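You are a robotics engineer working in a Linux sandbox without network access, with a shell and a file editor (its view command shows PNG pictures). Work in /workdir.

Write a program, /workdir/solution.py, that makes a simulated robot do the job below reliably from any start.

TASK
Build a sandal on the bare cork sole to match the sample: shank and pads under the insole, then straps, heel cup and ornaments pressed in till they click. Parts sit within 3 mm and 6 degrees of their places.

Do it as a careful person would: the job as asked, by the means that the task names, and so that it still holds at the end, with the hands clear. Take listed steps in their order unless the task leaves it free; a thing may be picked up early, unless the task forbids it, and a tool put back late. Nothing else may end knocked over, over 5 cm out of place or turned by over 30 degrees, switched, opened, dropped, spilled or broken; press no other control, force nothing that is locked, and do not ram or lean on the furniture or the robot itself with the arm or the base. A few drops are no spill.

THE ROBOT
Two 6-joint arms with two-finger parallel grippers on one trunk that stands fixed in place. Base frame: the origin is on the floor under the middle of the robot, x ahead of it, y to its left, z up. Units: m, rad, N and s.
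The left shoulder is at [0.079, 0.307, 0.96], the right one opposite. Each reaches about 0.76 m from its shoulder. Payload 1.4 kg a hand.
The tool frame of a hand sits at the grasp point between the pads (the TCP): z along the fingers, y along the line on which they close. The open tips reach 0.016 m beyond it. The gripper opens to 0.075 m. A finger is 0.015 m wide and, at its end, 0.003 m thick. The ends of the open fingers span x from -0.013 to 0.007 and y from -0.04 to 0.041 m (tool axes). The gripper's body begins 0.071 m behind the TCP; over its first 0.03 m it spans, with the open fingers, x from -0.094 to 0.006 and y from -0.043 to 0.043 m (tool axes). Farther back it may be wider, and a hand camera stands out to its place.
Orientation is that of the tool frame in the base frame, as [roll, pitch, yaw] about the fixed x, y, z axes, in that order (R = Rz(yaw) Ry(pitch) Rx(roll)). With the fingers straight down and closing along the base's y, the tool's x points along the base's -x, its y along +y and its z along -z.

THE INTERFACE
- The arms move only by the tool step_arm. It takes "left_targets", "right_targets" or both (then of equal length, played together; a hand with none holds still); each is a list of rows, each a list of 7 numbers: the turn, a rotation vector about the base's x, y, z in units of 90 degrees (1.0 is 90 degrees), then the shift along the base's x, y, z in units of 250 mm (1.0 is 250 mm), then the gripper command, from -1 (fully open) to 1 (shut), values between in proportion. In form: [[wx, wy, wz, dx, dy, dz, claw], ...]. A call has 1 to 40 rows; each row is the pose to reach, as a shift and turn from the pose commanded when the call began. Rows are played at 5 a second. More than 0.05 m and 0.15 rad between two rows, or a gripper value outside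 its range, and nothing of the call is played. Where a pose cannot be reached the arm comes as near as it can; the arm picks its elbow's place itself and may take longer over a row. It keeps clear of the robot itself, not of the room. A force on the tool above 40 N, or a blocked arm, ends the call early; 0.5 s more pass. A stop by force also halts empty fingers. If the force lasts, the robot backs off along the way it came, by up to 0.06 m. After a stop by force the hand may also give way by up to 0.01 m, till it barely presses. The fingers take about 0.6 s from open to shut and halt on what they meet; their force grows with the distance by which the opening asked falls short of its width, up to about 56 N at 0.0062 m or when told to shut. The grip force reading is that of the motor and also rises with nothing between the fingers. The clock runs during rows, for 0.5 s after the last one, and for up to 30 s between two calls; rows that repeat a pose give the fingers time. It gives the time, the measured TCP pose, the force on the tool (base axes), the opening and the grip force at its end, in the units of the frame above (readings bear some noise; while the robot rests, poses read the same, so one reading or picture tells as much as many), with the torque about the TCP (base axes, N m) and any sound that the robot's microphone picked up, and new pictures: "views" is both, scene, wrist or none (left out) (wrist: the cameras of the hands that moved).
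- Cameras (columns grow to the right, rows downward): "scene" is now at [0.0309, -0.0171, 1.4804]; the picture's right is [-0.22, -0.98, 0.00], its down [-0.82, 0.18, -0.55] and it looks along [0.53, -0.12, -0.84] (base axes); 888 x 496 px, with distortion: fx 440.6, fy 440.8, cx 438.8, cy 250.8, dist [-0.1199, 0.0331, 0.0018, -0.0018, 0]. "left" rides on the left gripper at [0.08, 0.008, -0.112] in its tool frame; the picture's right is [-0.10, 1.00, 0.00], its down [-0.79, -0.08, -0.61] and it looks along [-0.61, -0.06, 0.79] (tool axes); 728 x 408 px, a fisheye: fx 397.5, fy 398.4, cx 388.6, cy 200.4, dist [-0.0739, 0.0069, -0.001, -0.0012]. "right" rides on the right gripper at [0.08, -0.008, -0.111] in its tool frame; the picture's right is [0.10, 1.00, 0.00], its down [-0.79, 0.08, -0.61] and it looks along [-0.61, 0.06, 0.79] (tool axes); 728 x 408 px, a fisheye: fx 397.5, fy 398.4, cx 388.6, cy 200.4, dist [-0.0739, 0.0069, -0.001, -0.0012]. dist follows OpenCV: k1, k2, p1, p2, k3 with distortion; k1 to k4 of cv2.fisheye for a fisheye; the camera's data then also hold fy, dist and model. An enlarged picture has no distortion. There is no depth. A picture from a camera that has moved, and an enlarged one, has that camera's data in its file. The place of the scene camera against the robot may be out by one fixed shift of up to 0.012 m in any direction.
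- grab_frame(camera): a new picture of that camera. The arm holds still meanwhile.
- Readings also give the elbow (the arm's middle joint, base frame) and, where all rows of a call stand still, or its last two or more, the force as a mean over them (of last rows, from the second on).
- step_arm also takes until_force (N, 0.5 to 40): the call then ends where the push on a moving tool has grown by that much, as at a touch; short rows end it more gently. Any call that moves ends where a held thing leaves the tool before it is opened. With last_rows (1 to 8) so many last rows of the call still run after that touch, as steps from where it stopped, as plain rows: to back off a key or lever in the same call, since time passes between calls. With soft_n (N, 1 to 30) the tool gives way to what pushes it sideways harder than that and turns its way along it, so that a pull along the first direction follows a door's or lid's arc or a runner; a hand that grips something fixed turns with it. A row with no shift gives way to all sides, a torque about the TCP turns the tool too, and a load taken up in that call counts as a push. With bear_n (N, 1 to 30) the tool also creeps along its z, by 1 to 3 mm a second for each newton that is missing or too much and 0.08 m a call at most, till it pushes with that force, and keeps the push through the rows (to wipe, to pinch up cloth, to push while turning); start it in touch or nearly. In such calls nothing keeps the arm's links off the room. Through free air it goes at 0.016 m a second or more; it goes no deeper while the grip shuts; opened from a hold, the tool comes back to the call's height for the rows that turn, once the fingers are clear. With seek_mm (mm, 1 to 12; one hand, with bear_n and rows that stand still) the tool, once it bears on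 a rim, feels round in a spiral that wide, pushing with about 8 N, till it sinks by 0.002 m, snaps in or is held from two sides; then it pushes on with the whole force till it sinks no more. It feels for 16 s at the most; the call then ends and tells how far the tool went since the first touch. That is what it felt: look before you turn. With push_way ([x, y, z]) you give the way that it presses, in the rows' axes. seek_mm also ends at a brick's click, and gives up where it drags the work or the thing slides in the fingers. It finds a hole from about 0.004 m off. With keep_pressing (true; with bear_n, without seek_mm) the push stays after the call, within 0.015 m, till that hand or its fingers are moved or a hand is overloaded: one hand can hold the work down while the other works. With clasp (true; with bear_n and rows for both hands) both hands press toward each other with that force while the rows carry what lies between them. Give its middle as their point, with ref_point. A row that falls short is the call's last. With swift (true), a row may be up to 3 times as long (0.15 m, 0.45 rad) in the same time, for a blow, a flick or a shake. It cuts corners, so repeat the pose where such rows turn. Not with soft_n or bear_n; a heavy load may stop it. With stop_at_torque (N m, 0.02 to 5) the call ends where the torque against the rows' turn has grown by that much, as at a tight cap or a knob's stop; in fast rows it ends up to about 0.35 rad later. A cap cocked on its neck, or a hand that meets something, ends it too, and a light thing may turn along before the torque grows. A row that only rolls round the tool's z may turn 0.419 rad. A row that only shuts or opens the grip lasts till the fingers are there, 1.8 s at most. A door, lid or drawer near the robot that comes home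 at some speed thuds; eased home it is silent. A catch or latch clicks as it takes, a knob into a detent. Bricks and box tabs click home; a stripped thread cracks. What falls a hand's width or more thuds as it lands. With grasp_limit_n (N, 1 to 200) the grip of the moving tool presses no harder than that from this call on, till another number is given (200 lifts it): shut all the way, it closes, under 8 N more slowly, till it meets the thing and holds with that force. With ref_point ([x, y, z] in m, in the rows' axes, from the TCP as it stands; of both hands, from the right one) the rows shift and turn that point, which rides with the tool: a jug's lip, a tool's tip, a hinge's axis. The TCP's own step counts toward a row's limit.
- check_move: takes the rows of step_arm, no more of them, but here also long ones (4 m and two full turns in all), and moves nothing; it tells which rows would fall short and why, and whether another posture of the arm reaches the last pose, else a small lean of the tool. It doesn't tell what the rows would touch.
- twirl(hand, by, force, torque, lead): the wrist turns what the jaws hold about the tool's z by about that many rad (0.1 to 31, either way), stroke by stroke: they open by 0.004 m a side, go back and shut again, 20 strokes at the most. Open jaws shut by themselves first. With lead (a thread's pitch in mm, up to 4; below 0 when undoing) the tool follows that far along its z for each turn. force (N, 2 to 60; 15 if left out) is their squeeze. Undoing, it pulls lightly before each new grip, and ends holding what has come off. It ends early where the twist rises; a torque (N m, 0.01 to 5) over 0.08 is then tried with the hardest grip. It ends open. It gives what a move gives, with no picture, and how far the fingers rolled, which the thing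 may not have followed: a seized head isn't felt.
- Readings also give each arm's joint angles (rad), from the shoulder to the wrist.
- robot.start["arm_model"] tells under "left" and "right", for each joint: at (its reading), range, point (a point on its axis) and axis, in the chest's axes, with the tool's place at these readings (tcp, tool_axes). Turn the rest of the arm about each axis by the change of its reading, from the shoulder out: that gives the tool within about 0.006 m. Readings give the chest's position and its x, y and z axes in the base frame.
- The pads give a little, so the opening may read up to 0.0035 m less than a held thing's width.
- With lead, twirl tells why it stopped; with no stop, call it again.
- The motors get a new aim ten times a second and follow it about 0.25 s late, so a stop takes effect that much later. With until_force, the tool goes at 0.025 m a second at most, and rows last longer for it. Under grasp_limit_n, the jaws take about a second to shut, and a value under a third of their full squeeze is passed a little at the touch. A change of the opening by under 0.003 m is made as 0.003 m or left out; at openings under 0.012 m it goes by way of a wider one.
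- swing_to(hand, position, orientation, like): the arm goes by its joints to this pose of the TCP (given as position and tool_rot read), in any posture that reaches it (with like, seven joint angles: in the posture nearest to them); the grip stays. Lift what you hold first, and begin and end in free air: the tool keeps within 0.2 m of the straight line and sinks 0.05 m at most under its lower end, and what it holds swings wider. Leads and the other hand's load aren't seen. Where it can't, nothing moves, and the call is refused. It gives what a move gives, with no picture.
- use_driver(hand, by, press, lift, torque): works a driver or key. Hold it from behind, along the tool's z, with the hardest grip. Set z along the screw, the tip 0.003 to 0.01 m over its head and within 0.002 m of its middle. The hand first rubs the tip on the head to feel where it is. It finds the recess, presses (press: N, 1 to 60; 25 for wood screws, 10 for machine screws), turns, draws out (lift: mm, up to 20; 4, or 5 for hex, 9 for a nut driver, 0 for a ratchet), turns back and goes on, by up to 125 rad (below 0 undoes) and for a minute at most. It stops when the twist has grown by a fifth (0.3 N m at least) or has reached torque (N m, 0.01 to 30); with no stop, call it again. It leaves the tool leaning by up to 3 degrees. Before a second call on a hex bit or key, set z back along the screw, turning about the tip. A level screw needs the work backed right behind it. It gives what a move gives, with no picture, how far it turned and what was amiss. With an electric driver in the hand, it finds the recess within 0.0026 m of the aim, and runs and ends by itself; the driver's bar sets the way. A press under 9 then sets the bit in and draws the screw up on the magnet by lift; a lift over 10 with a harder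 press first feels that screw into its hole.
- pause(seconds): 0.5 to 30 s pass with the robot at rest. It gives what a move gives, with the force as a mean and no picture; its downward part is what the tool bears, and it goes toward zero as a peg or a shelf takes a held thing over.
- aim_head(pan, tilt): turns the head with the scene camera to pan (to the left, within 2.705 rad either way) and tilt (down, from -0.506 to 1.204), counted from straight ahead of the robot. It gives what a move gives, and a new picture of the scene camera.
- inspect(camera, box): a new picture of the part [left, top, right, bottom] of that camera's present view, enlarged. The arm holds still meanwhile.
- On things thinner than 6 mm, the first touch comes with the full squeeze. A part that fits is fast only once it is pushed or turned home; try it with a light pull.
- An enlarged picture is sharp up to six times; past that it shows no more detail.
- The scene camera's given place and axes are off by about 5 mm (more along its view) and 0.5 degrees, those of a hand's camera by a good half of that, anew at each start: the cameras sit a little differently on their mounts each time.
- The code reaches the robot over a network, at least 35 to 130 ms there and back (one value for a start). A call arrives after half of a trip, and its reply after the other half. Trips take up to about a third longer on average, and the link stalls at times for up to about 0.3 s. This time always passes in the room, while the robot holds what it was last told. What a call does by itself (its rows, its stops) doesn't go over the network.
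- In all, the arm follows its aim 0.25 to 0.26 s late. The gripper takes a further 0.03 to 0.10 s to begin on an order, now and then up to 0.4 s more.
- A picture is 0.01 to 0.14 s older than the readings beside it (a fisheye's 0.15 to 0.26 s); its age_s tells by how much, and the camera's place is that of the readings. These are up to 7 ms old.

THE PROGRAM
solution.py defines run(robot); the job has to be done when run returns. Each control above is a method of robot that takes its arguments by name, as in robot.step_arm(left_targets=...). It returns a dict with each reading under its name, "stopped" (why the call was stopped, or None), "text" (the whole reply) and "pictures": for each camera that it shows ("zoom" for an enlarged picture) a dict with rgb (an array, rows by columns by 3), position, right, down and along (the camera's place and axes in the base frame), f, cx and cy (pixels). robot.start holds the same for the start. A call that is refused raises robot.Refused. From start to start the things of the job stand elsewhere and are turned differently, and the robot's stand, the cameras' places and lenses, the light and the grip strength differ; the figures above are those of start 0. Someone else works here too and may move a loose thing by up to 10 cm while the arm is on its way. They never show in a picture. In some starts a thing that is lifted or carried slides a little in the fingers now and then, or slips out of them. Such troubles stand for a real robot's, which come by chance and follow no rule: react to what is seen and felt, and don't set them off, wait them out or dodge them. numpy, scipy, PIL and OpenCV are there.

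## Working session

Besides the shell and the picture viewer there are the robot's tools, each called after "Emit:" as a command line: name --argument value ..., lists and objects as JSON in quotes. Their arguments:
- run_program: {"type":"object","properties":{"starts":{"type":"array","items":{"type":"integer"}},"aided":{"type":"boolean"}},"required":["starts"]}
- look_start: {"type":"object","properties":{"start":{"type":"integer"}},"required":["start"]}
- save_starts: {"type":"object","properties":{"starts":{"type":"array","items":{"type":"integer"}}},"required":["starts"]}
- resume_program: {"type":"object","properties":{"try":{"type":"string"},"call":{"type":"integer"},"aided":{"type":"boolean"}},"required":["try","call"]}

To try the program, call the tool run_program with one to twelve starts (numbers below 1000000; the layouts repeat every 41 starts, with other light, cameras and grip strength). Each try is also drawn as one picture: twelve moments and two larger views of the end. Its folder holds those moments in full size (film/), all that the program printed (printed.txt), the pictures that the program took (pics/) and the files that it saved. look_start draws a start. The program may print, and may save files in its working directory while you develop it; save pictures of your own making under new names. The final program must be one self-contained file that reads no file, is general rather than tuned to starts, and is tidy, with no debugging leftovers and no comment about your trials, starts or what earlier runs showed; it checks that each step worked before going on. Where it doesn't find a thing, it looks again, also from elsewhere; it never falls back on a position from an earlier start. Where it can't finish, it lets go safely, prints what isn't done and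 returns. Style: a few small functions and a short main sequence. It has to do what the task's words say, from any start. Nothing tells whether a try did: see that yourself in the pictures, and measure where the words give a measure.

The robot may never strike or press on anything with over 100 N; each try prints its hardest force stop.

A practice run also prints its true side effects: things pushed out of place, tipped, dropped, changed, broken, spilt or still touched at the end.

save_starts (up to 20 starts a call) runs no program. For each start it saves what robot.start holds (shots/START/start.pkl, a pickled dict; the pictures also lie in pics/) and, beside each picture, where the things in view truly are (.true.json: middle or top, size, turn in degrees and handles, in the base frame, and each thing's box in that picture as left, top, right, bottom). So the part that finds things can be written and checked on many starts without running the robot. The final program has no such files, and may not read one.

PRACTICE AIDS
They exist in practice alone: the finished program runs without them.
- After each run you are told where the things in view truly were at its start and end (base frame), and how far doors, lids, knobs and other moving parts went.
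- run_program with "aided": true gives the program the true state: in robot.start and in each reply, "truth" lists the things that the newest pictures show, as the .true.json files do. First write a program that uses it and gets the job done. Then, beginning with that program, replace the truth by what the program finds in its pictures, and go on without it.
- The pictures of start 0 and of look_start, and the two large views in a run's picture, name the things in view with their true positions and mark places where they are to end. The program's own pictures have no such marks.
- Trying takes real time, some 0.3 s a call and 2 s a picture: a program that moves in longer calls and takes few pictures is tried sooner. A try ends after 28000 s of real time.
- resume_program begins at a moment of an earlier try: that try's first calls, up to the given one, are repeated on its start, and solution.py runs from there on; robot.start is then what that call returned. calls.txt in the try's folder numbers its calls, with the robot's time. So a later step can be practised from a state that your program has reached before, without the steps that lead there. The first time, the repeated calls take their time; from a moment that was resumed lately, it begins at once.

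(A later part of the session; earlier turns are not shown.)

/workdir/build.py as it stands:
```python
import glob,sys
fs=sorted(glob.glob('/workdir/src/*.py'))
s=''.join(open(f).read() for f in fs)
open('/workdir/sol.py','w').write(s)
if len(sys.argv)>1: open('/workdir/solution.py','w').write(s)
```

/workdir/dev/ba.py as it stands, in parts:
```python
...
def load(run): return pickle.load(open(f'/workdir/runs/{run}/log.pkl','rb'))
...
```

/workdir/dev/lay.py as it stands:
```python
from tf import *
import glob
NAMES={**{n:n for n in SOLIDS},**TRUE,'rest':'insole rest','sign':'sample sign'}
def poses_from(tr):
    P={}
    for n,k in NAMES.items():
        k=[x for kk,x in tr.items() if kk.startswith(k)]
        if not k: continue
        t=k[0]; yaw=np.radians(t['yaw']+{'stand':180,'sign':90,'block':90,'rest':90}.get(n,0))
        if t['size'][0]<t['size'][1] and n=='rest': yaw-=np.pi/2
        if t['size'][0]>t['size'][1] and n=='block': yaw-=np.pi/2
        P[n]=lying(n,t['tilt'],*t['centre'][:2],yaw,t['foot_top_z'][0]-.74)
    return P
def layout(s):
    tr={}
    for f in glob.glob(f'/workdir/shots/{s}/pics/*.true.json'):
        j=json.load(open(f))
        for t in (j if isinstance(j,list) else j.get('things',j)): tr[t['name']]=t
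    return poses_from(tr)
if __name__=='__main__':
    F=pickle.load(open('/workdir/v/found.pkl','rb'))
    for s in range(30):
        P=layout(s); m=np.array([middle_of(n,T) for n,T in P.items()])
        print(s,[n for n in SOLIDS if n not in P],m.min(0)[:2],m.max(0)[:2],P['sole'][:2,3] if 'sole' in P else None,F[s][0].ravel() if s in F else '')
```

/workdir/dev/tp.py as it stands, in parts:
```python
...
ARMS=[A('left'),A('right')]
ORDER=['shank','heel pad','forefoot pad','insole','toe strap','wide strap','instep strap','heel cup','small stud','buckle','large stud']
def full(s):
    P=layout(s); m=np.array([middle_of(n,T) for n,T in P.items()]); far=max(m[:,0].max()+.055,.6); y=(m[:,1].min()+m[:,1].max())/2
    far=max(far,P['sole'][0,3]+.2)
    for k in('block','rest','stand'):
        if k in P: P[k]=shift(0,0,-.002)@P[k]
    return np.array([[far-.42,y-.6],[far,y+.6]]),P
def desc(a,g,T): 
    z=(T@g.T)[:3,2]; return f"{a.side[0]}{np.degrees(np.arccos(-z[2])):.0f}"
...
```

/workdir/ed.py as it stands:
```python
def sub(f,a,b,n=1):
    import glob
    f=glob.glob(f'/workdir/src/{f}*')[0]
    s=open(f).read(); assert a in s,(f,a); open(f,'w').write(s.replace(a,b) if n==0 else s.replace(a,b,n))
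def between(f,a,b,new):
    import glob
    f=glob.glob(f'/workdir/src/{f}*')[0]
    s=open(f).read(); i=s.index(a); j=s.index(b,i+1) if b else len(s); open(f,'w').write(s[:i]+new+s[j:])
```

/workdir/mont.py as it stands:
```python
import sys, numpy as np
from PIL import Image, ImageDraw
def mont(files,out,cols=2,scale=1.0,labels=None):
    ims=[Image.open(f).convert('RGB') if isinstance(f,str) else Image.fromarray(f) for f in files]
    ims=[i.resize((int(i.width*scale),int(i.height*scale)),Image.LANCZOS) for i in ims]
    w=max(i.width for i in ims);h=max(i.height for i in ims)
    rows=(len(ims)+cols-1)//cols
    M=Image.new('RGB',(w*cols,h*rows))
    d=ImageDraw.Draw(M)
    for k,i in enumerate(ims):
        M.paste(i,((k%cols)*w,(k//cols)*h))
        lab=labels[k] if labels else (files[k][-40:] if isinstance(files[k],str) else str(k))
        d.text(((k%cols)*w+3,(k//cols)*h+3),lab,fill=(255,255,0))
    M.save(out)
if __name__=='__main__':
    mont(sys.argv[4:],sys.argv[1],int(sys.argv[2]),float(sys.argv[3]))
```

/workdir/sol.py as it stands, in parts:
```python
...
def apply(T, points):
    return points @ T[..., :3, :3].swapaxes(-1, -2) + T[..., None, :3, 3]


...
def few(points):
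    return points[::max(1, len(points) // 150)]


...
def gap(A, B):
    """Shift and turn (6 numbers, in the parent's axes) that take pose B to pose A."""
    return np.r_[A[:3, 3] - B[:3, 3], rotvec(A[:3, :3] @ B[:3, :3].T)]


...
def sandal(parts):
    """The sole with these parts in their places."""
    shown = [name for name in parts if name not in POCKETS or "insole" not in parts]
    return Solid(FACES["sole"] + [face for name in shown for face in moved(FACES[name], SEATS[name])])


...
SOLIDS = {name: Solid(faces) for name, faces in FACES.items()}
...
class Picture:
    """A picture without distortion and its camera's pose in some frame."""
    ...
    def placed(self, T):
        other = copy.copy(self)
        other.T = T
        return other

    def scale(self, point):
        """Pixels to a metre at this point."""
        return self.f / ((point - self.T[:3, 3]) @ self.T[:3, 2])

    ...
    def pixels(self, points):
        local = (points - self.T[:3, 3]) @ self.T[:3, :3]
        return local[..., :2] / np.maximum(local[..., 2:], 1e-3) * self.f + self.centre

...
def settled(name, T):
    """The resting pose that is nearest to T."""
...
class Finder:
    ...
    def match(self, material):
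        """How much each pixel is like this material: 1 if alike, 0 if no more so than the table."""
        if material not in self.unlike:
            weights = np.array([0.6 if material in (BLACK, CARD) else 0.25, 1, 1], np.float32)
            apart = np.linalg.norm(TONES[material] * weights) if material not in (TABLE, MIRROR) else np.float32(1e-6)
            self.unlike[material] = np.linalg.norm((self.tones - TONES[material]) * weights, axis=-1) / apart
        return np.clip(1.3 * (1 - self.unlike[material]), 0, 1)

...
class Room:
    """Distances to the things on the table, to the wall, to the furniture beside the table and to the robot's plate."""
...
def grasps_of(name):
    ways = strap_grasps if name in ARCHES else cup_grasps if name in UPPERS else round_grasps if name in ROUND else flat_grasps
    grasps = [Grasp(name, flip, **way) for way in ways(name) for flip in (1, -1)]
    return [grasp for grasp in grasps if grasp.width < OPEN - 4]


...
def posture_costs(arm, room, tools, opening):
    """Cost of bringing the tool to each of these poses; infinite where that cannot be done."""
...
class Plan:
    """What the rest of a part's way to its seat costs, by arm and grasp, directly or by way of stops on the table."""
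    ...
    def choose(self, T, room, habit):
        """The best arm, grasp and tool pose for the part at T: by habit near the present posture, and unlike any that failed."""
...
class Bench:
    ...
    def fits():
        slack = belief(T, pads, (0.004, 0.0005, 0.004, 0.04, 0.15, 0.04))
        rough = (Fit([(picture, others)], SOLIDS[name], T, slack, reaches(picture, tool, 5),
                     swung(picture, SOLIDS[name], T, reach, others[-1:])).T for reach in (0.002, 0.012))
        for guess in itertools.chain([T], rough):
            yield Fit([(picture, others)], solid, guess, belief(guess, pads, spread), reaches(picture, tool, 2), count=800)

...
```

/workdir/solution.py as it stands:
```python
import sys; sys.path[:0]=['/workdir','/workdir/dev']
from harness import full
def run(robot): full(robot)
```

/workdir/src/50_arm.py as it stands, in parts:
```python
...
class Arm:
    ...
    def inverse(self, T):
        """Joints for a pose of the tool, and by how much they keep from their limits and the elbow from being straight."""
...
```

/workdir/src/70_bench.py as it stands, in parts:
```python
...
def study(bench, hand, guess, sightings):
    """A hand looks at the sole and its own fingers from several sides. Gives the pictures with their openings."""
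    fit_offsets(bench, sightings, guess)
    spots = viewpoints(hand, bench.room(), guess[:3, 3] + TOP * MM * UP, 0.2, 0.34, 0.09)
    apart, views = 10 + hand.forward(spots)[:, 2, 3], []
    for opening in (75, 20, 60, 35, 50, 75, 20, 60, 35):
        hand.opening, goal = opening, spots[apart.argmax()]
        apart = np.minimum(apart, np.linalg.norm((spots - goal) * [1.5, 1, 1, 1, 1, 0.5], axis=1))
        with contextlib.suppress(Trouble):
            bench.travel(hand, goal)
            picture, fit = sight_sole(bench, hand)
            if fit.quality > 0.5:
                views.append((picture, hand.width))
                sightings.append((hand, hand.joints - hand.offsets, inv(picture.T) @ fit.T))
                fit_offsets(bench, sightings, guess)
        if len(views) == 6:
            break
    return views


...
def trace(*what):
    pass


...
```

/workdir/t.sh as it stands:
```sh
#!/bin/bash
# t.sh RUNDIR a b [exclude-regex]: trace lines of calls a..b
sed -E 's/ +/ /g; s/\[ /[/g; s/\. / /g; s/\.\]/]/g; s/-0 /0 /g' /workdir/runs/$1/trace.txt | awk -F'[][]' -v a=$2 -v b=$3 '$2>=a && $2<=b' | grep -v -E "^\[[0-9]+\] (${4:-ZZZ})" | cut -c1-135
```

```bash
cd /workdir && grep -n "placed(" src/* ; python3 - <<'E'
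from ed import *
sub('30','''        other.T = T
''','''        other.T, other.blurs = T, {}
''')
sub('70','''views.append((picture, hand.width))''','''views.append((picture.placed(hand.mount), hand.width))''')
E
./t.sh 059_start20 60 175 'aim|at grasp|landed' | head -80
```

```text
src/30_vision.py:33:    def placed(self, T):
src/70_bench.py:113:            picture = picture.placed(hand.mount)
[64] residuals [0.7 0.9 0.8 0.8 0.4 0.7]
[64] sole [2 -11 0] sample [0.7 -11.6 -0.6] insole [-0.8 -12.1 0 ] forefo [-0.7 -10.6 0.5] heel p [-1 -13.1 0.5] shank [-1.9 -13.3 0 ] 
[64] CHECKPOINT calibrated t 132.9 wall 174
[67] sole r q 0.82 n 81 [-2.5 -4.8 -1.2 0.4 0.7 -0.7]
[67] sample r q 0.88 n 35 [-0.8 -8.5 -0.9 0.4 0.1 -2 ]
[67] buckle r q 0.79 n 360 [-1.8 -6.8 -2.3 -0.1 0 -1.8]
[67] stand r q 0.89 n 381 [-4.8 -5.6 -2.2 -0.1 0 -0.9]
[67] sign r q 0.75 n 400 [-2.3 -8.8 -3.7 -0.2 0.6 -0.5]
[67] instep strap r q 0.79 n 373 [-8.2 -7.8 -2.1 -0.4 -0.3 -2.4]
[67] scan [61.7 -21.8 74 ] {}
[69] buckle r q 0.77 n 355 [2.3 3.2 -3.6 0 1.1 0.7]
[69] stand r q 0.95 n 341 [-0.1 3.8 3 -0.3 0.6 0.2]
[69] toe strap r q 0.00 n 0 [0 0 0 0 0 0]
[69] wide strap r q 0.94 n 452 [-6.6 0.3 0 -0.4 0.3 -0.7]
[69] small stud r q 0.93 n 409 [-3.4 -0.4 -0.2 0 0 -0.1]
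[69] scan [41.7 -21.8 74 ] {}
[74] sole l q 0.87 n 398 [0.4 0.2 1.6 -0.1 0 0.2]
[74] sample l q 0.85 n 236 [3.1 -2.5 1.4 -0.1 0 -1.3]
[74] toe strap l q 0.74 n 51 [0.4 2.6 -0.1 0 0 -2.2]
[74] scan [61.7 -3.4 74 ] {'large stud': array([439., 37., 747])}
[77] shank l q 1.00 n 450 [6.2 4.7 -4.3 0.7 0.3 -1.1]
[79] shank l q 0.97 n 450 [1 -1.2 1.3 -0.1 -0.3 -0.1]
[82] felt shank [2.3 0.2 0.4] [-0.7, -0.7, 1.4]
[87] gripped shank 13.299999999999999 13.999999999985999 28.4
[89] hold shank l q 0.95 n 525 [0.5 -0.7 -3.9 0.7 -1.3 -0.2]
[91] hold shank l q 0.82 n 576 [-0.1 0 -0.5 -1.3 0.2 0 ]
[91] sole l q 0.86 n 799 [-1.5 -0.1 0.7 -0.2 0 -0.2]
[93] hold shank l q 0.76 n 584 [0.1 0.1 -0.4 -1.8 0.2 -0.2]
[93] sole l q 0.86 n 764 [-0.5 -1.2 0.2 0 -0.1 -0.1]
[95] hold shank l q 0.67 n 590 [0.1 0.3 -0.2 -2.3 0.2 -0.2]
[95] sole l q 0.86 n 781 [0.2 0.2 0.1 -0.1 0 0 ]
[97] hold shank l q 0.71 n 589 [0 0.1 0 -1.5 0.1 -0.1]
[97] sole l q 0.85 n 779 [0.3 -0.1 0.2 0 -0.1 -0.1]
[99] hold shank l q 0.73 n 596 [0 0.1 0.5 -2.3 0.3 -0.1]
[99] sole l q 0.85 n 793 [0.2 0.6 0 -0.2 0 0.1]
[101] hold shank l q 0.74 n 597 [-0.1 -0.1 0.6 -1.2 0.1 0 ]
[101] sole l q 0.86 n 804 [0.5 1 0.1 0.1 0.1 0.1]
[103] sole l q 0.87 n 772 [-1.1 -0.8 -0.3 0 0.2 -0.1]
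[103] down [1.9 -0.9 -0.1 -1.5 -0.5 -0.1] TRUE [1.6 -2.9 1.9] yaw 1.0 tilt 3
[106] hold shank l q 0.89 n 568 [-0.2 -1 2.2 -2.4 0.5 0.6]
[106] sole l q 0.85 n 766 [0.1 -0.8 -0.2 0 -0.1 0 ]
[108] hold shank l q 0.88 n 567 [0 0 0.1 -0.5 0.1 0 ]
[108] sole l q 0.85 n 809 [1.2 1.3 0.5 -0.1 0 0.1]
[110] hold shank l q 0.88 n 567 [0 0 -0.1 0 0.1 0 ]
[110] sole l q 0.85 n 789 [1.2 -0.4 0.4 0 -0.2 0 ]
[112] sole l q 0.87 n 788 [-1.9 0.1 -0.6 0.1 0.4 0 ]
[112] down [2.8 -0.6 0.1 -0.3 -0.5 0.1] TRUE [3.6 -1.9 -0.1] yaw 0.0 tilt 1
[115] hold shank l q 0.93 n 538 [0 -0.9 1.2 -3 0.2 0.2]
[115] sole l q 0.86 n 790 [0.1 -0.3 0.3 0 -0.2 0 ]
[117] hold shank l q 0.92 n 534 [-0.1 -0.1 0.4 -1.6 0.1 0 ]
[117] sole l q 0.87 n 778 [0.6 0.3 0.1 -0.1 0 0.1]
[119] hold shank l q 0.92 n 541 [0 -0.1 -1.1 2.1 -0.2 0.4]
[119] sole l q 0.87 n 827 [-1.3 -1 2.6 -0.1 -0.2 -0.1]
[121] hold shank l q 0.93 n 540 [0 0 0.4 -0.8 0.1 -0.1]
[121] sole l q 0.85 n 785 [1.9 0.7 -2.8 0 0 0 ]
[123] hold shank l q 0.94 n 525 [0 -0.3 1.2 -3.3 0.2 -0.2]
[123] sole l q 0.88 n 810 [0.6 -0.9 0.9 -0.1 0 -0.1]
[125] hold shank l q 0.95 n 530 [0 -0.1 -0.4 0.2 -0.1 0 ]
[125] sole l q 0.91 n 854 [0.3 -0.4 10.8 -0.4 -1.1 0.1]
[127] hold shank l q 0.93 n 540 [0 0 -0.9 1.4 0 0.3]
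[127] sole l q 0.90 n 859 [-7.8 3.2 -12.4 0.5 1.5 0.1]
[129] hold shank l q 0.83 n 521 [0.1 -0.3 1.3 -2.2 0.3 0.1]
[129] sole l q 0.87 n 825 [5.6 -1.4 0.6 -0.1 -0.4 -0.1]
[131] hold shank l q 0.94 n 527 [-0.2 -0.3 0.8 -3 0.4 -0.2]
[131] sole l q 0.42 n 807 [4 -3.8 10.2 0.6 2.1 -0.3]
[131] TROUBLE the sole is not where it was
[140] sole l q 0.92 n 342 [0 0.7 0.7 0.4 0.7 0 ]
[140] forefoot pad l q 0.88 n 370 [4.3 4.6 1.5 -0.4 0 0.8]
[140] toe strap l q 0.82 n 307 [0.9 3.9 1.7 -0.3 0.3 -0.7]
[140] large stud l q 0.97 n 410 [2.6 1.5 0.3 0.7 -8.8 2.2]
[140] scan [54.1 2 74 ] {'shank': array([539., 21., 773])}
[155] shank r q 0.90 n 290 [1 -2.4 0.2 -24.5 4.9 -1.2]
[155] sole r q 0.90 n 344 [-0.5 -0.1 0.3 0.3 0 0.1]
[155] sample r q 0.86 n 195 [-0.9 1.3 0.5 0.4 -0.2 -0.1]
[155] forefoot pad r q 0.96 n 500 [-1.6 3.3 -0.3 -0.3 -0.2 -3.2]
[155] large stud r q 0.26 n 348 [-2.1 -6.3 -0.4 0.6 -0.2 -0.5]
[157] shank r q 0.79 n 129 [8.4 2.4 1.4 4.6 -9.2 -3.9]
[159] shank r q 0.77 n 146 [0.3 0.4 0.6 0 -0.9 -0.1]
[161] TROUBLE something is in the way of the fingers
[166] sole l q 0.87 n 388 [0.8 1.7 -1.1 -0.1 -0.1 0.1]
```

```bash
cd /workdir && ./t.sh 059_start20 89 131 'hold' | cut -c1-125; sed -n '118,133p' runs/059_start20/calls.txt | cut -c1-200; python3 mont.py v/m.png 3 0.5 runs/059_start20/f012[1-9]_sole.jpg runs/059_start20/f0131_sole.jpg
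```

```text
[91] sole l q 0.86 n 799 [-1.5 -0.1 0.7 -0.2 0 -0.2]
[91] aim [-3.2 -1.4 -10.6 0.5 -0.1 -0.6] miss 2.7 tilt 1.5 TRUE [3.6 1.1 12.9] yaw 0.0 tilt 3
[93] sole l q 0.86 n 764 [-0.5 -1.2 0.2 0 -0.1 -0.1]
[93] aim [-2.6 -1.6 -4.3 1.9 0.3 0 ] miss 2.3 tilt 2.8 TRUE [2.6 1.1 6.9] yaw 0.0 tilt 4
[95] sole l q 0.86 n 781 [0.2 0.2 0.1 -0.1 0 0 ]
[95] aim [-0.4 0.3 -2.3 2.2 0 0.2] miss 0.5 tilt 2.1 TRUE [0.6 -0.9 4.9] yaw 0.0 tilt 6
[97] sole l q 0.85 n 779 [0.3 -0.1 0.2 0 -0.1 -0.1]
[97] aim [-2 1 -4.3 1.9 0.4 -0.1] miss 0.9 tilt 1.5 TRUE [2.6 -1.9 6.9] yaw 0.0 tilt 7
[99] sole l q 0.85 n 793 [0.2 0.6 0 -0.2 0 0.1]
[99] aim [-0.6 -0.4 -4.4 2 -0.2 0 ] miss 1.2 tilt 2.2 TRUE [0.6 -0.9 6.9] yaw 0.0 tilt 9
[101] sole l q 0.86 n 804 [0.5 1 0.1 0.1 0.1 0.1]
[101] aim [-1.4 0.5 -6.4 1.4 0.4 0.1] miss 0.7 tilt 1.2 TRUE [1.6 -1.9 7.9] yaw 0.0 tilt 9
[103] sole l q 0.87 n 772 [-1.1 -0.8 -0.3 0 0.2 -0.1]
[103] down [1.9 -0.9 -0.1 -1.5 -0.5 -0.1] TRUE [1.6 -2.9 1.9] yaw 1.0 tilt 3
[106] sole l q 0.85 n 766 [0.1 -0.8 -0.2 0 -0.1 0 ]
[106] aim [-0.4 1.5 -5.6 3.8 -0.3 -0.5] miss 2.1 tilt 3.2 TRUE [0.6 -1.9 5.9] yaw 1.0 tilt 3
[108] sole l q 0.85 n 809 [1.2 1.3 0.5 -0.1 0 0.1]
[108] aim [-1.5 1.6 -6.1 0.9 0.4 0.1] miss 1.2 tilt 0.3 TRUE [1.6 -2.9 5.9] yaw 0.0 tilt 6
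[110] sole l q 0.85 n 789 [1.2 -0.4 0.4 0 -0.2 0 ]
[110] aim [-2 0.2 -6.7 0.3 0.5 -0.1] miss 0.6 tilt 0.3 TRUE [3.6 -1.9 6.9] yaw 0.0 tilt 7
[112] sole l q 0.87 n 788 [-1.9 0.1 -0.6 0.1 0.4 0 ]
[112] down [2.8 -0.6 0.1 -0.3 -0.5 0.1] TRUE [3.6 -1.9 -0.1] yaw 0.0 tilt 1
[115] sole l q 0.86 n 790 [0.1 -0.3 0.3 0 -0.2 0 ]
[115] aim [-2.3 1.1 -1.3 3.3 0.2 -0.4] miss 2.4 tilt 3.0 TRUE [2.6 -0.9 -0.1] yaw 0.0 tilt 1
[117] sole l q 0.87 n 778 [0.6 0.3 0.1 -0.1 0 0.1]
[117] aim [0.1 0.7 -2.7 1.5 0.3 0.2] miss 1.2 tilt 1.2 TRUE [0.6 -0.9 0.9] yaw 0.0 tilt 3
[119] sole l q 0.87 n 827 [-1.3 -1 2.6 -0.1 -0.2 -0.1]
[119] aim [-6.5 2.9 -14.1 -1.5 1.8 -0.4] miss 2.9 tilt 2.4 TRUE [8.6 -3.9 16.9] yaw 0.0 tilt 4
[121] sole l q 0.85 n 785 [1.9 0.7 -2.8 0 0 0 ]
[121] aim [-1.9 1.5 -10.9 1.1 1.2 0 ] miss 1.6 tilt 0.7 TRUE [3.6 -1.9 9.9] yaw 0.0 tilt 2
[123] sole l q 0.88 n 810 [0.6 -0.9 0.9 -0.1 0 -0.1]
[123] aim [0 -0.1 -0.1 3.6 -0.1 0.2] miss 0.2 tilt 3.6 TRUE [-0.4 0.1 -3.1] yaw 0.0 tilt 1
[125] sole l q 0.91 n 854 [0.3 -0.4 10.8 -0.4 -1.1 0.1]
[125] aim [-3.4 0.8 -4.8 0.1 0.7 0.1] miss 2.1 tilt 0.4 TRUE [0.6 1.1 2.9] yaw 0.0 tilt 4
[127] sole l q 0.90 n 859 [-7.8 3.2 -12.4 0.5 1.5 0.1]
[127] aim [-8.9 3.8 -17.1 -0.7 1.6 -0.3] miss 4.5 tilt 2.0 TRUE [9.6 -3.9 16.9] yaw 0.0 tilt 3
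[129] sole l q 0.87 n 825 [5.6 -1.4 0.6 -0.1 -0.4 -0.1]
[129] aim [2 -1.2 -1.3 2.4 -0.2 -0.2] miss 2.9 tilt 2.8 TRUE [-1.4 1.1 -0.1] yaw 0.0 tilt 0
[131] sole l q 0.42 n 807 [4 -3.8 10.2 0.6 2.1 -0.3]
[131] TROUBLE the sole is not where it was
118 242.0 s step_arm
119 242.1 s inspect
120 244.3 s step_arm
121 244.3 s inspect
122 246.5 s step_arm
123 246.6 s inspect
124 248.9 s step_arm
125 249.0 s inspect
126 251.3 s step_arm
127 251.3 s inspect
128 253.8 s step_arm
129 253.8 s inspect
130 256.6 s step_arm
131 256.6 s inspect
132 259.1 s step_arm
133 260.9 s step_arm
```

View /workdir/v/m.png

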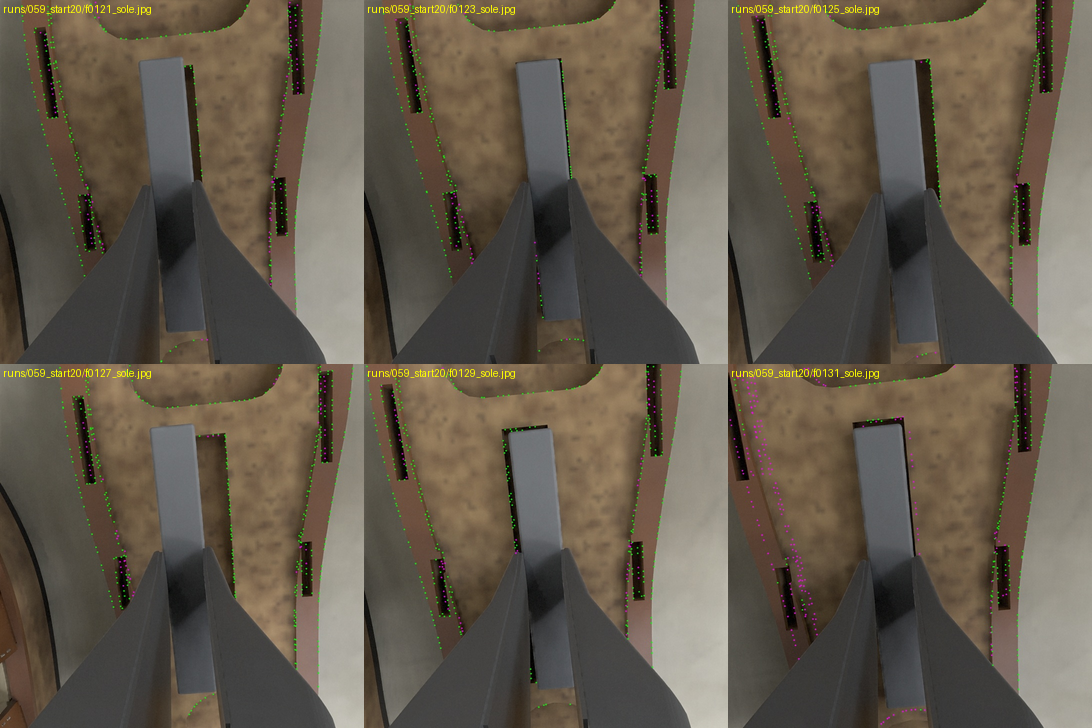

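```bash
cd /workdir && python3 mont.py v/m.png 3 0.55 runs/059_start20/f0089_hold_shank.jpg runs/059_start20/f009[1579]_hold_shank.jpg runs/059_start20/f0106_hold_shank.jpg; cat dev/tr.py; python3 - <<'E'
import pickle,numpy as np,glob
np.set_printoptions(precision=1,suppress=True,linewidth=200)
print(glob.glob('runs/059_start20/*.pkl'))
E
cat dev/logrig.py
```

```text
import sys,pickle
run,name,a,b=sys.argv[1],sys.argv[2],int(sys.argv[3]),int(sys.argv[4])
L=pickle.load(open(f'/workdir/runs/{run}/log.pkl','rb')); last=None
for n,e in enumerate(L[:b+1]):
    if n<a or e['call']=='inspect': continue
    t=[(t['centre'],t['yaw'],t['tilt']) for t in e.get('truth') or [] if name in t['name'] and 'rest' not in t['name'] and 'block' not in t['name']]
    s='left' if 'left_targets' in e['args'] or e['args'].get('hand')=='left' else 'right'
    print(n,s[0],*t,'|',e.get(s+'_position'),e.get(s+'_tool_rot'),e.get(s+'_width'),e.get(s+'_finger_force'),e.get(s+'_ft_force'),e.get('heard',''),(e.get('stopped') or '')[:50])
['runs/059_start20/state289.pkl', 'runs/059_start20/state64.pkl', 'runs/059_start20/fits.pkl', 'runs/059_start20/state262.pkl', 'runs/059_start20/log.pkl', 'runs/059_start20/state326.pkl']
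import sys,time,pickle; sys.path[:0]=['/workdir','/workdir/dev']
import numpy as np
np.set_printoptions(precision=2,suppress=True,linewidth=200)
class Logged:
    """wraps robot; keeps every call"""
    def __init__(s,robot):
        s._r=robot; s.start=robot.start; s.Refused=robot.Refused; s.log=[dict(robot.start,n=0,call='start',args={})]; s.notes=[]
    def __getattr__(s,name):
        def f(**k):
            t=time.time(); r=getattr(s._r,name)(**k)
            e={kk:v for kk,v in r.items() if kk!='arm_model'}; e.update(call=name,args=k,n=len(s.log),wall=time.time()-t); s.pack(e); s.log.append(e); return r
        return f
    def pack(s,e):
        import cv2
        if e.get('pictures'): e['pictures']={k:v if v['rgb'] is None else dict(v,rgb=None,jpg=cv2.imencode('.jpg',np.asarray(v['rgb']),[1,97,cv2.IMWRITE_JPEG_SAMPLING_FACTOR,cv2.IMWRITE_JPEG_SAMPLING_FACTOR_444])[1]) for k,v in e['pictures'].items()}
    def save(s):
        s.pack(s.log[0]); pickle.dump(s.log,open('log.pkl','wb'))
```

View /workdir/v/m.png

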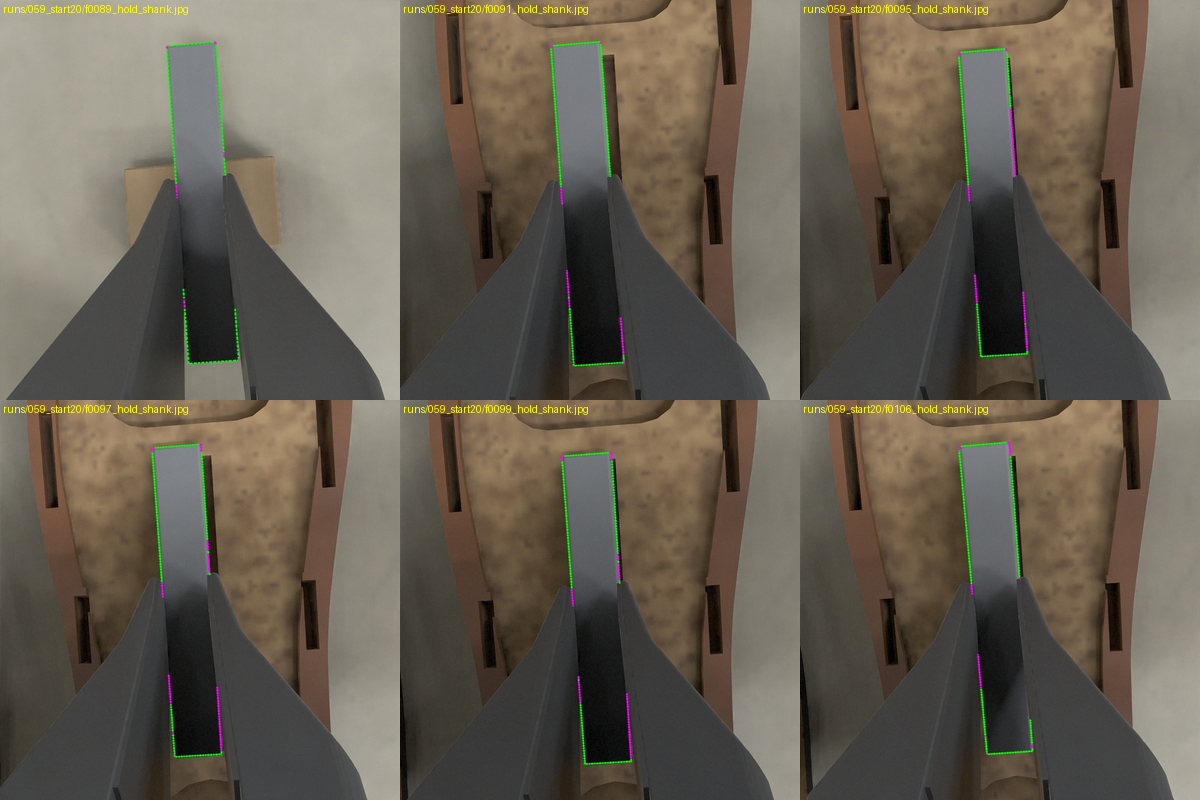

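```bash
cd /workdir && python3 dev/tr.py 059_start20 shank 112 132 | cut -c1-170; cat > dev/slid.py <<'E'
import sys,pickle,glob; sys.path[:0]=['/workdir']
from sol import *
np.set_printoptions(precision=2,suppress=True,linewidth=200)
D={}
for f in sorted(glob.glob('/workdir/runs/05[89]*/fits.pkl')):
    F=pickle.load(open(f,'rb')); seats={n for n,w,*_ in F if w=='sole'}
    for n,w,pd,FT,T,tool,width in F:
        if w.startswith('hold') and n in seats:
            p=Picture.__new__(Picture); p.__dict__.update(pd); name=w[5:]; pts=few(SOLIDS[name].points)
            s=np.linalg.norm(p.pixels(apply(FT,pts))-p.pixels(apply(T,pts)),axis=1).max()/p.scale(T[:3,3])*1e3
            D.setdefault(name,[]).append([s,np.degrees(np.linalg.norm(gap(FT,T)[3:])),np.linalg.norm(gap(FT,T)[:3])*1e3])
for k,v in D.items():
    v=np.array(v); print(k,len(v),'slid',np.percentile(v[:,0],[25,50,75,90]),'rot',np.percentile(v[:,1],[25,50,75,90]),'shift',np.percentile(v[:,2],[25,50,75,90]), 'rot where slid<.6',np.percentile(v[v[:,0]<.6,1],[50,90,100]))
E
python3 build.py; python3 dev/slid.py
```

```text
113 l ([0.549, 0.024, 0.774], 174.0, 1) | [0.5507, 0.0266, 0.7912] [3.107, -0.469, -1.684] 0.013 26.7 [-2.1, 0.4, -1.1]  
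114 l ([0.549, 0.025, 0.774], 174.0, 1) | [0.5503, 0.0271, 0.7915] [3.108, -0.469, -1.684] 0.013 26.5 [2.3, -1.3, -1.2]  
116 l ([0.547, 0.025, 0.775], 174.0, 3) | [0.5484, 0.0268, 0.7929] [3.103, -0.41, -1.691] 0.013 26.1 [2.7, -0.8, 0.1]  
118 l ([0.555, 0.022, 0.791], 174.0, 4) | [0.5534, 0.0234, 0.8079] [3.13, -0.391, -1.702] 0.013 26.1 [-2.9, 1.6, 0.5]  
120 l ([0.55, 0.024, 0.784], 174.0, 2) | [0.5507, 0.0261, 0.8014] [3.124, -0.424, -1.702] 0.013 26.1 [2.4, -1.2, -0.1]  
122 l ([0.546, 0.026, 0.771], 174.0, 1) | [0.5498, 0.0268, 0.7905] [3.103, -0.414, -1.695] 0.013 26.3 [2.2, 0.3, 2.0]  
124 l ([0.547, 0.026, 0.778], 174.0, 4) | [0.5524, 0.0249, 0.8064] [3.13, -0.358, -1.702] 0.013 27.0 [-0.3, 0.6, 1.5]  
126 l ([0.557, 0.022, 0.791], 174.0, 3) | [0.5509, 0.0248, 0.8074] [3.119, -0.362, -1.693] 0.013 26.0 [-1.0, 0.5, 1.6]  
128 l ([0.545, 0.027, 0.774], 174.0, 0) | [0.5455, 0.029, 0.791] [3.101, -0.379, -1.691] 0.013 26.4 [4.2, -0.2, 1.4]  
130 l ([0.546, 0.028, 0.774], 174.0, 2) | [0.5534, 0.0255, 0.8081] [-3.14, -0.346, -1.714] 0.013 26.4 [-2.4, 0.1, 0.6]  
132 l ([0.555, 0.025, 0.785], 174.0, 1) | [0.5498, 0.0272, 0.8006] [3.119, -0.341, -1.705] 0.013 26.3 [-0.5, 0.0, 0.1]  
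shank 101 slid [0.13 0.21 0.33 0.65] rot [0.21 0.39 0.92 1.58] shift [0.27 0.52 0.89 1.31] rot where slid<.6 [0.32 1.25 2.38]
heel pad 47 slid [0.16 0.2  0.27 0.43] rot [0.26 0.42 0.63 1.05] shift [0.2  0.48 0.93 1.22] rot where slid<.6 [0.46 1.1  1.73]
forefoot pad 87 slid [0.29 0.37 0.48 0.53] rot [0.24 0.39 0.64 0.88] shift [1.33 1.56 1.89 2.09] rot where slid<.6 [0.37 0.84 2.02]
insole 129 slid [0.28 0.54 1.23 5.75] rot [0.07 0.13 0.25 0.35] shift [0.09 0.16 0.32 0.56] rot where slid<.6 [0.1  0.25 0.55]
toe strap 71 slid [0.04 0.08 0.16 0.37] rot [0.04 0.08 0.16 0.4 ] shift [0.06 0.11 0.19 0.27] rot where slid<.6 [0.08 0.39 0.73]
wide strap 73 slid [0.03 0.14 0.3  0.53] rot [0.03 0.1  0.26 0.46] shift [0.04 0.12 0.26 0.42] rot where slid<.6 [0.09 0.35 0.52]
instep strap 86 slid [0.09 0.21 0.44 0.66] rot [0.05 0.14 0.34 0.48] shift [0.09 0.17 0.39 0.57] rot where slid<.6 [0.11 0.35 0.45]
heel cup 60 slid [0.08 0.13 0.23 0.33] rot [0.07 0.11 0.21 0.39] shift [0.07 0.12 0.22 0.34] rot where slid<.6 [0.1  0.33 0.59]
small stud 56 slid [0.1  0.16 0.27 0.56] rot [0.34 0.58 1.25 2.66] shift [0.25 0.55 0.88 1.39] rot where slid<.6 [0.55 1.42 3.98]
buckle 53 slid [0.17 0.21 0.3  0.46] rot [0.16 0.27 0.44 0.81] shift [0.55 0.8  1.01 1.31] rot where slid<.6 [0.25 0.73 1.56]
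large stud 51 slid [0.05 0.08 0.19 0.31] rot [0.08 0.19 0.62 1.92] shift [0.21 0.31 0.48 1.85] rot where slid<.6 [0.16 1.04 1.94]
```

```bash
cd /workdir && python3 - <<'E'
import sys,pickle; sys.path[:0]=['/workdir']
from sol import *
np.set_printoptions(precision=1,suppress=True,linewidth=200)
L=pickle.load(open('runs/059_start20/log.pkl','rb'))
for n in range(116,133,2):
    e=L[n]; r=np.array(e['args']['left_targets']); print(n,e['time_s'],len(r),'dz',r[:,5]*250,'| q',np.array(e['left_joint angles'])[[0,1,3,4,5,6]]*1e3,'age',L[n+1].get('pictures',{}).get('zoom',{}).get('age_s'),e['text'][:0])
print(L[124]['text'][:1500])
E
```

```text
116 239.7 6 dz [-2.6 -5.2 -7.7 -7.7 -7.7  1.2] | q [ 319. 1381.  464. 1253. 1162. 1772.] age 0.177 
118 242.0 5 dz [-3.8 -7.6 -7.6 -7.6  0.9] | q [ 328. 1419.  316. 1339. 1185. 1780.] age 0.186 
120 244.3 5 dz [ 4.   8.   8.   8.  -1.7] | q [ 318. 1349.  497. 1230. 1152. 1766.] age 0.179 
122 246.5 5 dz [ -6.8 -13.7 -13.7 -13.7  -5.6] | q [ 318. 1414.  407. 1278. 1157. 1766.] age 0.188 
124 248.9 6 dz [-1.7 -3.4 -5.  -5.  -5.   1.3] | q [ 335. 1422.  302. 1353. 1218. 1784.] age 0.197 
126 251.3 4 dz [9.8 9.8 9.8 9. ] | q [ 335. 1435.  278. 1374. 1213. 1789.] age 0.199 
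128 253.8 5 dz [ -2.7  -5.5  -5.5  -5.5 -11.7] | q [ 325. 1351.  520. 1232. 1190. 1775.] age 0.185 
130 256.6 5 dz [-2.7 -5.6 -5.6 -5.6  1.5] | q [ 337. 1422.  291. 1356. 1232. 1777.] age 0.187 
132 259.1 2 dz [0. 0.] | q [ 337. 1445.  271. 1377. 1232. 1777.] age None 
time_s: 248.9
left_position: [0.5524, 0.0249, 0.8064]
left_tool_rot: [3.13, -0.358, -1.702]
left_ft_force: [-0.3, 0.6, 1.5]
left_moment: [-0.02, -0.01, 0.02]
left_width: 0.013
left_finger_force: 27.0
left_joint angles: [0.335, 1.422, 0.0, 0.302, 1.353, 1.218, 1.784]
left_elbow: [0.3251, 0.2068, 0.9991]
right_position: [0.1294, -0.4222, 1.0325]
right_tool_rot: [3.114, 0.283, 2.079]
right_ft_force: [-0.1, 0.9, 0.5]
right_moment: [-0.02, -0.04, -0.02]
right_width: 0.0749
right_finger_force: 0.0
right_joint angles: [-1.087, -0.557, 0.0, 1.998, 1.417, 1.536, -0.024]
right_elbow: [0.0041, -0.1939, 1.184]
left joints allow a turn about the tool's z of: [0.0, -0.175]
chest position: [-0.0001, 0.0001, 0.9599]
chest axes: [[1.0, 0.0, 0.0], [0.0, 1.0, 0.0], [0.0, 0.0, 1.0]]
head pan, tilt: [0.002, 1.0]
```

```bash
cd /workdir && cat dev/tp.py; cat dev/tp2.py | head -40; ls shots | tr '\n' ' '
```

```text
from lay import *
class A(Arm):
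    failed=()
    def __init__(s,side): super().__init__(side); s.joints=TUCKED.copy()
ARMS=[A('left'),A('right')]
ORDER=['shank','heel pad','forefoot pad','insole','toe strap','wide strap','instep strap','heel cup','small stud','buckle','large stud']
def full(s):
    P=layout(s); m=np.array([middle_of(n,T) for n,T in P.items()]); far=max(m[:,0].max()+.055,.6); y=(m[:,1].min()+m[:,1].max())/2
    far=max(far,P['sole'][0,3]+.2)
    for k in('block','rest','stand'):
        if k in P: P[k]=shift(0,0,-.002)@P[k]
    return np.array([[far-.42,y-.6],[far,y+.6]]),P
def desc(a,g,T): 
    z=(T@g.T)[:3,2]; return f"{a.side[0]}{np.degrees(np.arccos(-z[2])):.0f}"
if __name__=='__main__':
  for s in map(int,sys.argv[1:]):
    tab,P=full(s); built=(); out=[]; t=time.time()
    for n in ORDER:
        if n in P:
            things=lambda:[(sandal(built) if k=='sole' else SOLIDS[k],T) for k,T in P.items() if k!=n]
            room=Room(tab,things()); seat=P['sole']@SEATS[n]
            plan=Plan(ARMS,n,P[n],seat,room); txt=''; T=P[n]
            try:
              for k in range(5):
                a,g,tool=plan.choose(T,room,0); grip=g.T; Tt=tool@inv(g.T)
                goal,done=plan.goal(a,g,grip)
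                txt+=(' ' if k==0 else ',')+desc(a,g,Tt)+'>'+desc(a,g,goal)[1:]; T=settled(n,goal)
                if done: break
              else: txt+=' LOOP'
            except Trouble as e: txt+=' FAIL '+str(e)[:8]
            out.append(n[:4]+txt); del P[n]
        built+=(n,)
    print(s,round(time.time()-t),'s',' | '.join(out),flush=True)
from tp import *
rng=np.random.default_rng(int(sys.argv[1]))
CASES=[('small stud',180),('small stud',140),('small stud',90),('small stud',43),('large stud',180),('large stud',90),('large stud',32),('buckle',180),('buckle',0),('toe strap',180),('wide strap',180),('instep strap',180),('heel cup',-148),('heel pad',90),('shank',0),('insole',0),('forefoot pad',0)]
if len(sys.argv)>2 and sys.argv[-1][0]=='[': CASES=eval(sys.argv.pop())
for s in map(int,sys.argv[2:]):
    tab,P0=full(s)
    for n,tilt in CASES:
        built=tuple(ORDER[:ORDER.index(n)]); P={k:T for k,T in P0.items() if k not in built}
        if n not in P: continue
        things=[(sandal(built) if k=='sole' else SOLIDS[k],T) for k,T in P.items() if k!=n]
        room=Room(tab,things); seat=P['sole']@SEATS[n]; t=time.time()
        for _ in range(200):
            x,y=middle_of(n,P[n])[:2]+rng.uniform(-.1,.1,2)
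            T=lying(n,tilt,x,y,rng.uniform(0,6.28))
            pts=apply(T,few(SOLIDS[n].skin[0]))
            if room.distance(pts).min()>0.002 and (pts[:,:2]>tab[0]).all() and (pts[:,:2]<tab[1]).all(): break
        plan=Plan(ARMS,n,T,seat,room); txt=''
        try:
              for k in range(5):
                a,g,tool=plan.choose(T,room,0); grip=g.T; Tt=tool@inv(g.T)
                goal,done=plan.goal(a,g,grip)
                txt+=(' ' if k==0 else ',')+desc(a,g,Tt)+'>'+desc(a,g,goal)[1:]+f'[{tilt_of(goal):.0f}]'; T=settled(n,goal)
                if done: break
              else: txt+=' LOOP'
        except Trouble as e: txt+=' FAIL '+str(e)[:18]
        print(s,n,tilt,f'({x:.2f},{y:.2f}) free {room.distance(pts).min()*1e3:.0f}',txt,round(time.time()-t),'s',flush=True)
0 1 10 11 12 13 14 15 16 17 18 19 2 20 21 22 23 24 25 26 27 28 29 3 4 5 6 7 8 9 
```

```bash
cd /workdir && cat > dev/elbow.py <<'E'
import sys,pickle,glob,re,numpy as np
for d in sorted(glob.glob(f'/workdir/runs/{sys.argv[1]}*')):
    try: L=pickle.load(open(d+'/log.pkl','rb'))
    except Exception: continue
    out=[];E=[];n_aim=0
    for l in open(d+'/trace.txt'):
        m=re.match(r'\[(\d+)\] (\w+) ?(.*)',l)
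        if not m: continue
        n=int(m[1])
        if m[2]=='aim':
            e=L[n-1]; s='left' if 'left_targets' in e['args'] else 'right'
            if s+'_joint angles' in e: E.append(e[s+'_joint angles'][3])
        if m[2]=='BUILT': out.append(f"{m[3][:6]} {np.median(E):.2f}/{len(E)}" if E else '-'); E=[]
    print(d[-11:],' '.join(out))
E
python3 dev/elbow.py 05[789]
```

```text
/057_start0 shank  0.81/7 heel p 1.11/3 forefo 1.50/3 insole 0.85/8 toe st 1.18/3 wide s 1.03/3 instep 1.15/3 heel c 1.16/13 small  1.27/3
057_start10 shank  1.24/3 heel p 1.75/4 forefo 0.95/7 insole 1.24/14 toe st 1.71/5 wide s 1.62/3 instep 1.37/5 heel c 1.44/12 small  1.66/2 buckle 1.87/3 large  1.35/9
057_start11 shank  1.13/11 heel p 1.37/3 forefo 1.42/3 insole 0.73/5 toe st 1.48/2 wide s 1.30/3 instep 1.32/5 heel c 1.28/5 small  1.44/3 buckle 1.81/2 large  1.72/7
/057_start3 
/057_start4 shank  1.34/8 heel p 1.91/4 forefo 1.15/2 insole 1.30/2 toe st 1.00/3 wide s 1.19/4 instep 1.34/4 heel c 1.59/5 small  1.52/5 buckle 1.35/7
/057_start5 shank  1.01/2 heel p 1.25/3 forefo 1.37/5 insole 1.05/4 toe st 1.44/2 wide s 1.24/20 instep 1.29/5 heel c 1.15/2 small  1.52/3 buckle 2.00/4 large  1.03/2
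/057_start6 
/057_start7 shank  1.20/7 heel p 1.56/3 forefo 1.12/15 insole 1.40/2 toe st 1.33/8 wide s 1.14/4 instep 1.26/4 heel c 1.50/5 small  1.24/2 buckle 1.09/9 large  1.87/2
/057_start9 shank  1.18/5 heel p 1.83/3 forefo 0.97/4 insole 1.24/4 toe st 1.17/3 wide s 1.05/2 instep 0.92/6 heel c 1.28/4 small  1.27/13 buckle 1.19/7 large  1.00/13
058_start12 shank  1.41/6 heel p 1.43/2 forefo 1.28/4 insole 1.02/9 toe st 1.36/5 wide s 1.62/2 instep 1.46/5 heel c 1.13/8 small  2.13/2 buckle 1.85/2 large  1.32/5
058_start13 
058_start14 shank  1.44/3 heel p 1.79/3 forefo 1.27/4 insole 1.52/5 toe st 1.33/8 wide s 1.29/11 instep 1.30/4 heel c 1.82/2 small  1.54/3 buckle 1.57/5 large  1.28/3
058_start16 shank  1.85/10 heel p 1.92/6 forefo 1.32/4 insole 1.71/6 toe st 1.30/3 wide s 1.16/11 instep 1.50/3 heel c 2.02/4 small  1.83/2 buckle 1.37/3 large  1.24/3
058_start41 shank  0.86/14 heel p 1.26/2 forefo 1.50/3 insole 0.86/20 toe st 1.20/3 wide s 1.05/5 instep 1.22/6 heel c 1.26/6 small  1.29/4
058_start44 shank  1.46/5 heel p 1.33/3 forefo 1.25/5 insole 1.46/4 toe st 1.17/5 wide s 1.19/7 instep 1.26/4 heel c 1.43/4 small  0.94/4 buckle 1.24/5 large  1.37/4
058_start45 shank  1.32/3 heel p 2.02/4 forefo 1.15/4 insole 1.30/3 toe st 1.38/4 wide s 1.13/5 instep 1.30/8 heel c 1.52/6 small  1.35/4 buckle 1.35/4 large  2.15/4
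058_start47 shank  1.52/3 heel p 1.50/3 forefo 1.44/3 insole 1.57/5 toe st 1.47/3 wide s 1.43/3 instep 1.36/4 heel c 1.51/4 small  1.63/4 buckle 1.69/6 large  1.75/3
059_start13 shank  1.13/6 heel p 1.53/4 forefo 1.04/4 insole 0.83/29 toe st 1.37/2 wide s 1.06/3 instep 1.31/4 heel c 1.59/4 small  1.28/5
059_start15 shank  1.76/3 heel p 1.96/3 forefo 1.65/5 insole 1.77/4 toe st 1.31/3 wide s 1.49/4 instep 1.59/7 heel c 1.96/2 small  1.31/5 buckle 1.25/6 large  0.94/6
059_start17 shank  1.87/4 heel p 2.11/2 forefo 1.78/3 insole 1.87/3 toe st 1.45/14 wide s 1.61/4 instep 1.61/6 heel c 2.03/7 small  1.96/3 buckle 0.99/3 large  1.69/6
059_start18 shank  1.43/3 heel p 1.82/3 forefo 1.26/12 insole 1.44/6 toe st 1.46/2 wide s 1.46/3 instep 1.50/3 heel c 1.76/3 small  1.46/6 buckle 1.80/4 large  1.17/3
059_start19 shank  1.39/4 heel p 1.55/3 forefo 1.89/14 insole 1.56/5 toe st 1.66/9 wide s 1.61/3 instep 1.49/26 heel c 1.34/3 small  1.68/6 buckle 0.96/8 large  1.05/3
059_start20 shank  0.65/22 heel p 1.38/3 forefo 1.12/7
059_start21 shank  1.50/4 heel p 1.68/2 forefo 1.61/3 insole 1.52/3 toe st 1.40/4 wide s 1.42/6 instep 1.31/4 heel c 1.77/2 small  1.55/3 buckle 1.35/5 large  1.34/3
059_start22 shank  0.95/3 heel p 1.56/4 forefo 0.77/11 insole 0.98/8 toe st 1.18/6 wide s 1.29/6 instep 0.95/2 heel c 1.13/5 small  1.22/4 buckle 1.32/2 large  1.22/8
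```

```bash
cd /workdir/dev && cat > tp3.py <<'E'
from tp import *
for s in map(int,sys.argv[1:]):
    tab,P=full(s); built=(); out=[]
    for n in ORDER[:4]:
        things=lambda:[(sandal(built) if k=='sole' else SOLIDS[k],T) for k,T in P.items() if k!=n]
        room=Room(tab,things()); seat=P['sole']@SEATS[n]
        plan=Plan(ARMS,n,P[n],seat,room); txt=''; T=P[n]
        try:
          for k in range(5):
            a,g,tool=plan.choose(T,room,0); grip=g.T; Tt=tool@inv(g.T)
            goal,done=plan.goal(a,g,grip)
            txt+=(' ' if k==0 else ',')+desc(a,g,Tt)+f'({a.inverse(tool)[0][2]:.2f}>{a.inverse(goal@g.T)[0][2]:.2f})'; T=settled(n,goal)
            if done: break
        except Trouble as e: txt+=' FAIL '+str(e)[:8]
        best=max(((a.inverse(S@g.T)[0][2],desc(a,g,S)) for a in ARMS for g in grasps_of(n) if g.final for S in plan.seats if np.isfinite(posture_costs(a,room,(S@g.T)[None],g.opening)[0])),default=(0,''))
        out.append(n[:4]+txt+f' best {best[0]:.2f} {best[1]}'); del P[n]
        built+=(n,)
    S=P['sole']; print(s,f'x {S[0,3]:.2f} y {S[1,3]:.2f} yaw {np.degrees(np.arctan2(S[1,0],S[0,0])):.0f}',' | '.join(out),flush=True)
E
python3 - <<'E'
from tp import *
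print([(s,round(layout(s)['sole'][0,3],2)) for s in range(30) if layout(s)['sole'][0,3]>.49])
E
python3 tp3.py 0 11 13 20 22 27
```

```text
[(0, np.float64(0.57)), (9, np.float64(0.53)), (20, np.float64(0.54)), (27, np.float64(0.51)), (29, np.float64(0.51))]
0 x 0.57 y -0.14 yaw -180 shan l30(1.07>1.27),r30(0.98>0.72) best 0.93 r50 | heel l45(1.04>1.23) best 1.78 r55 | fore l40(2.04>1.14),r20(2.04>1.17) best 2.07 r57 | inso r40(1.01>0.80) best 0.87 r57
11 x 0.47 y -0.09 yaw -180 shan l40(0.82>1.22) best 1.74 r57 | heel l20(2.01>1.24) best 2.10 r55 | fore l30(1.26>2.21),r10(1.68>1.45) best 2.40 r57 | inso l30(2.27>0.99) best 1.70 r57
13 x 0.45 y 0.01 yaw -180 shan l10(1.95>1.15) best 1.82 l57 | heel l15(1.27>1.56) best 2.42 l55 | fore l20(2.08>1.07) best 2.18 r57 | inso l10(2.36>1.15) best 1.85 l57
20 x 0.54 y 0.01 yaw 174 shan l40(1.55>0.89) best 1.26 r57 | heel l30(0.90>1.40) best 1.98 l55 | fore l40(2.51>1.18) best 1.80 r57 | inso l30(1.89>0.89) best 1.22 r57
22 x 0.48 y -0.04 yaw -179 shan l20(1.57>0.92) best 1.65 r57 | heel l30(1.01>1.32) best 2.21 l55 | fore l40(1.71>1.11) best 2.26 r57 | inso l20(2.21>0.93) best 1.65 l57
27 x 0.51 y 0.22 yaw 93 shan l32(1.04>1.69),l20(1.35>1.47) best 2.26 l57 | heel l25(1.36>1.06) best 1.87 l55 | fore l30(1.12>2.09) best 2.55 l57 | inso l10(1.51>1.13) best 2.25 l57
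```

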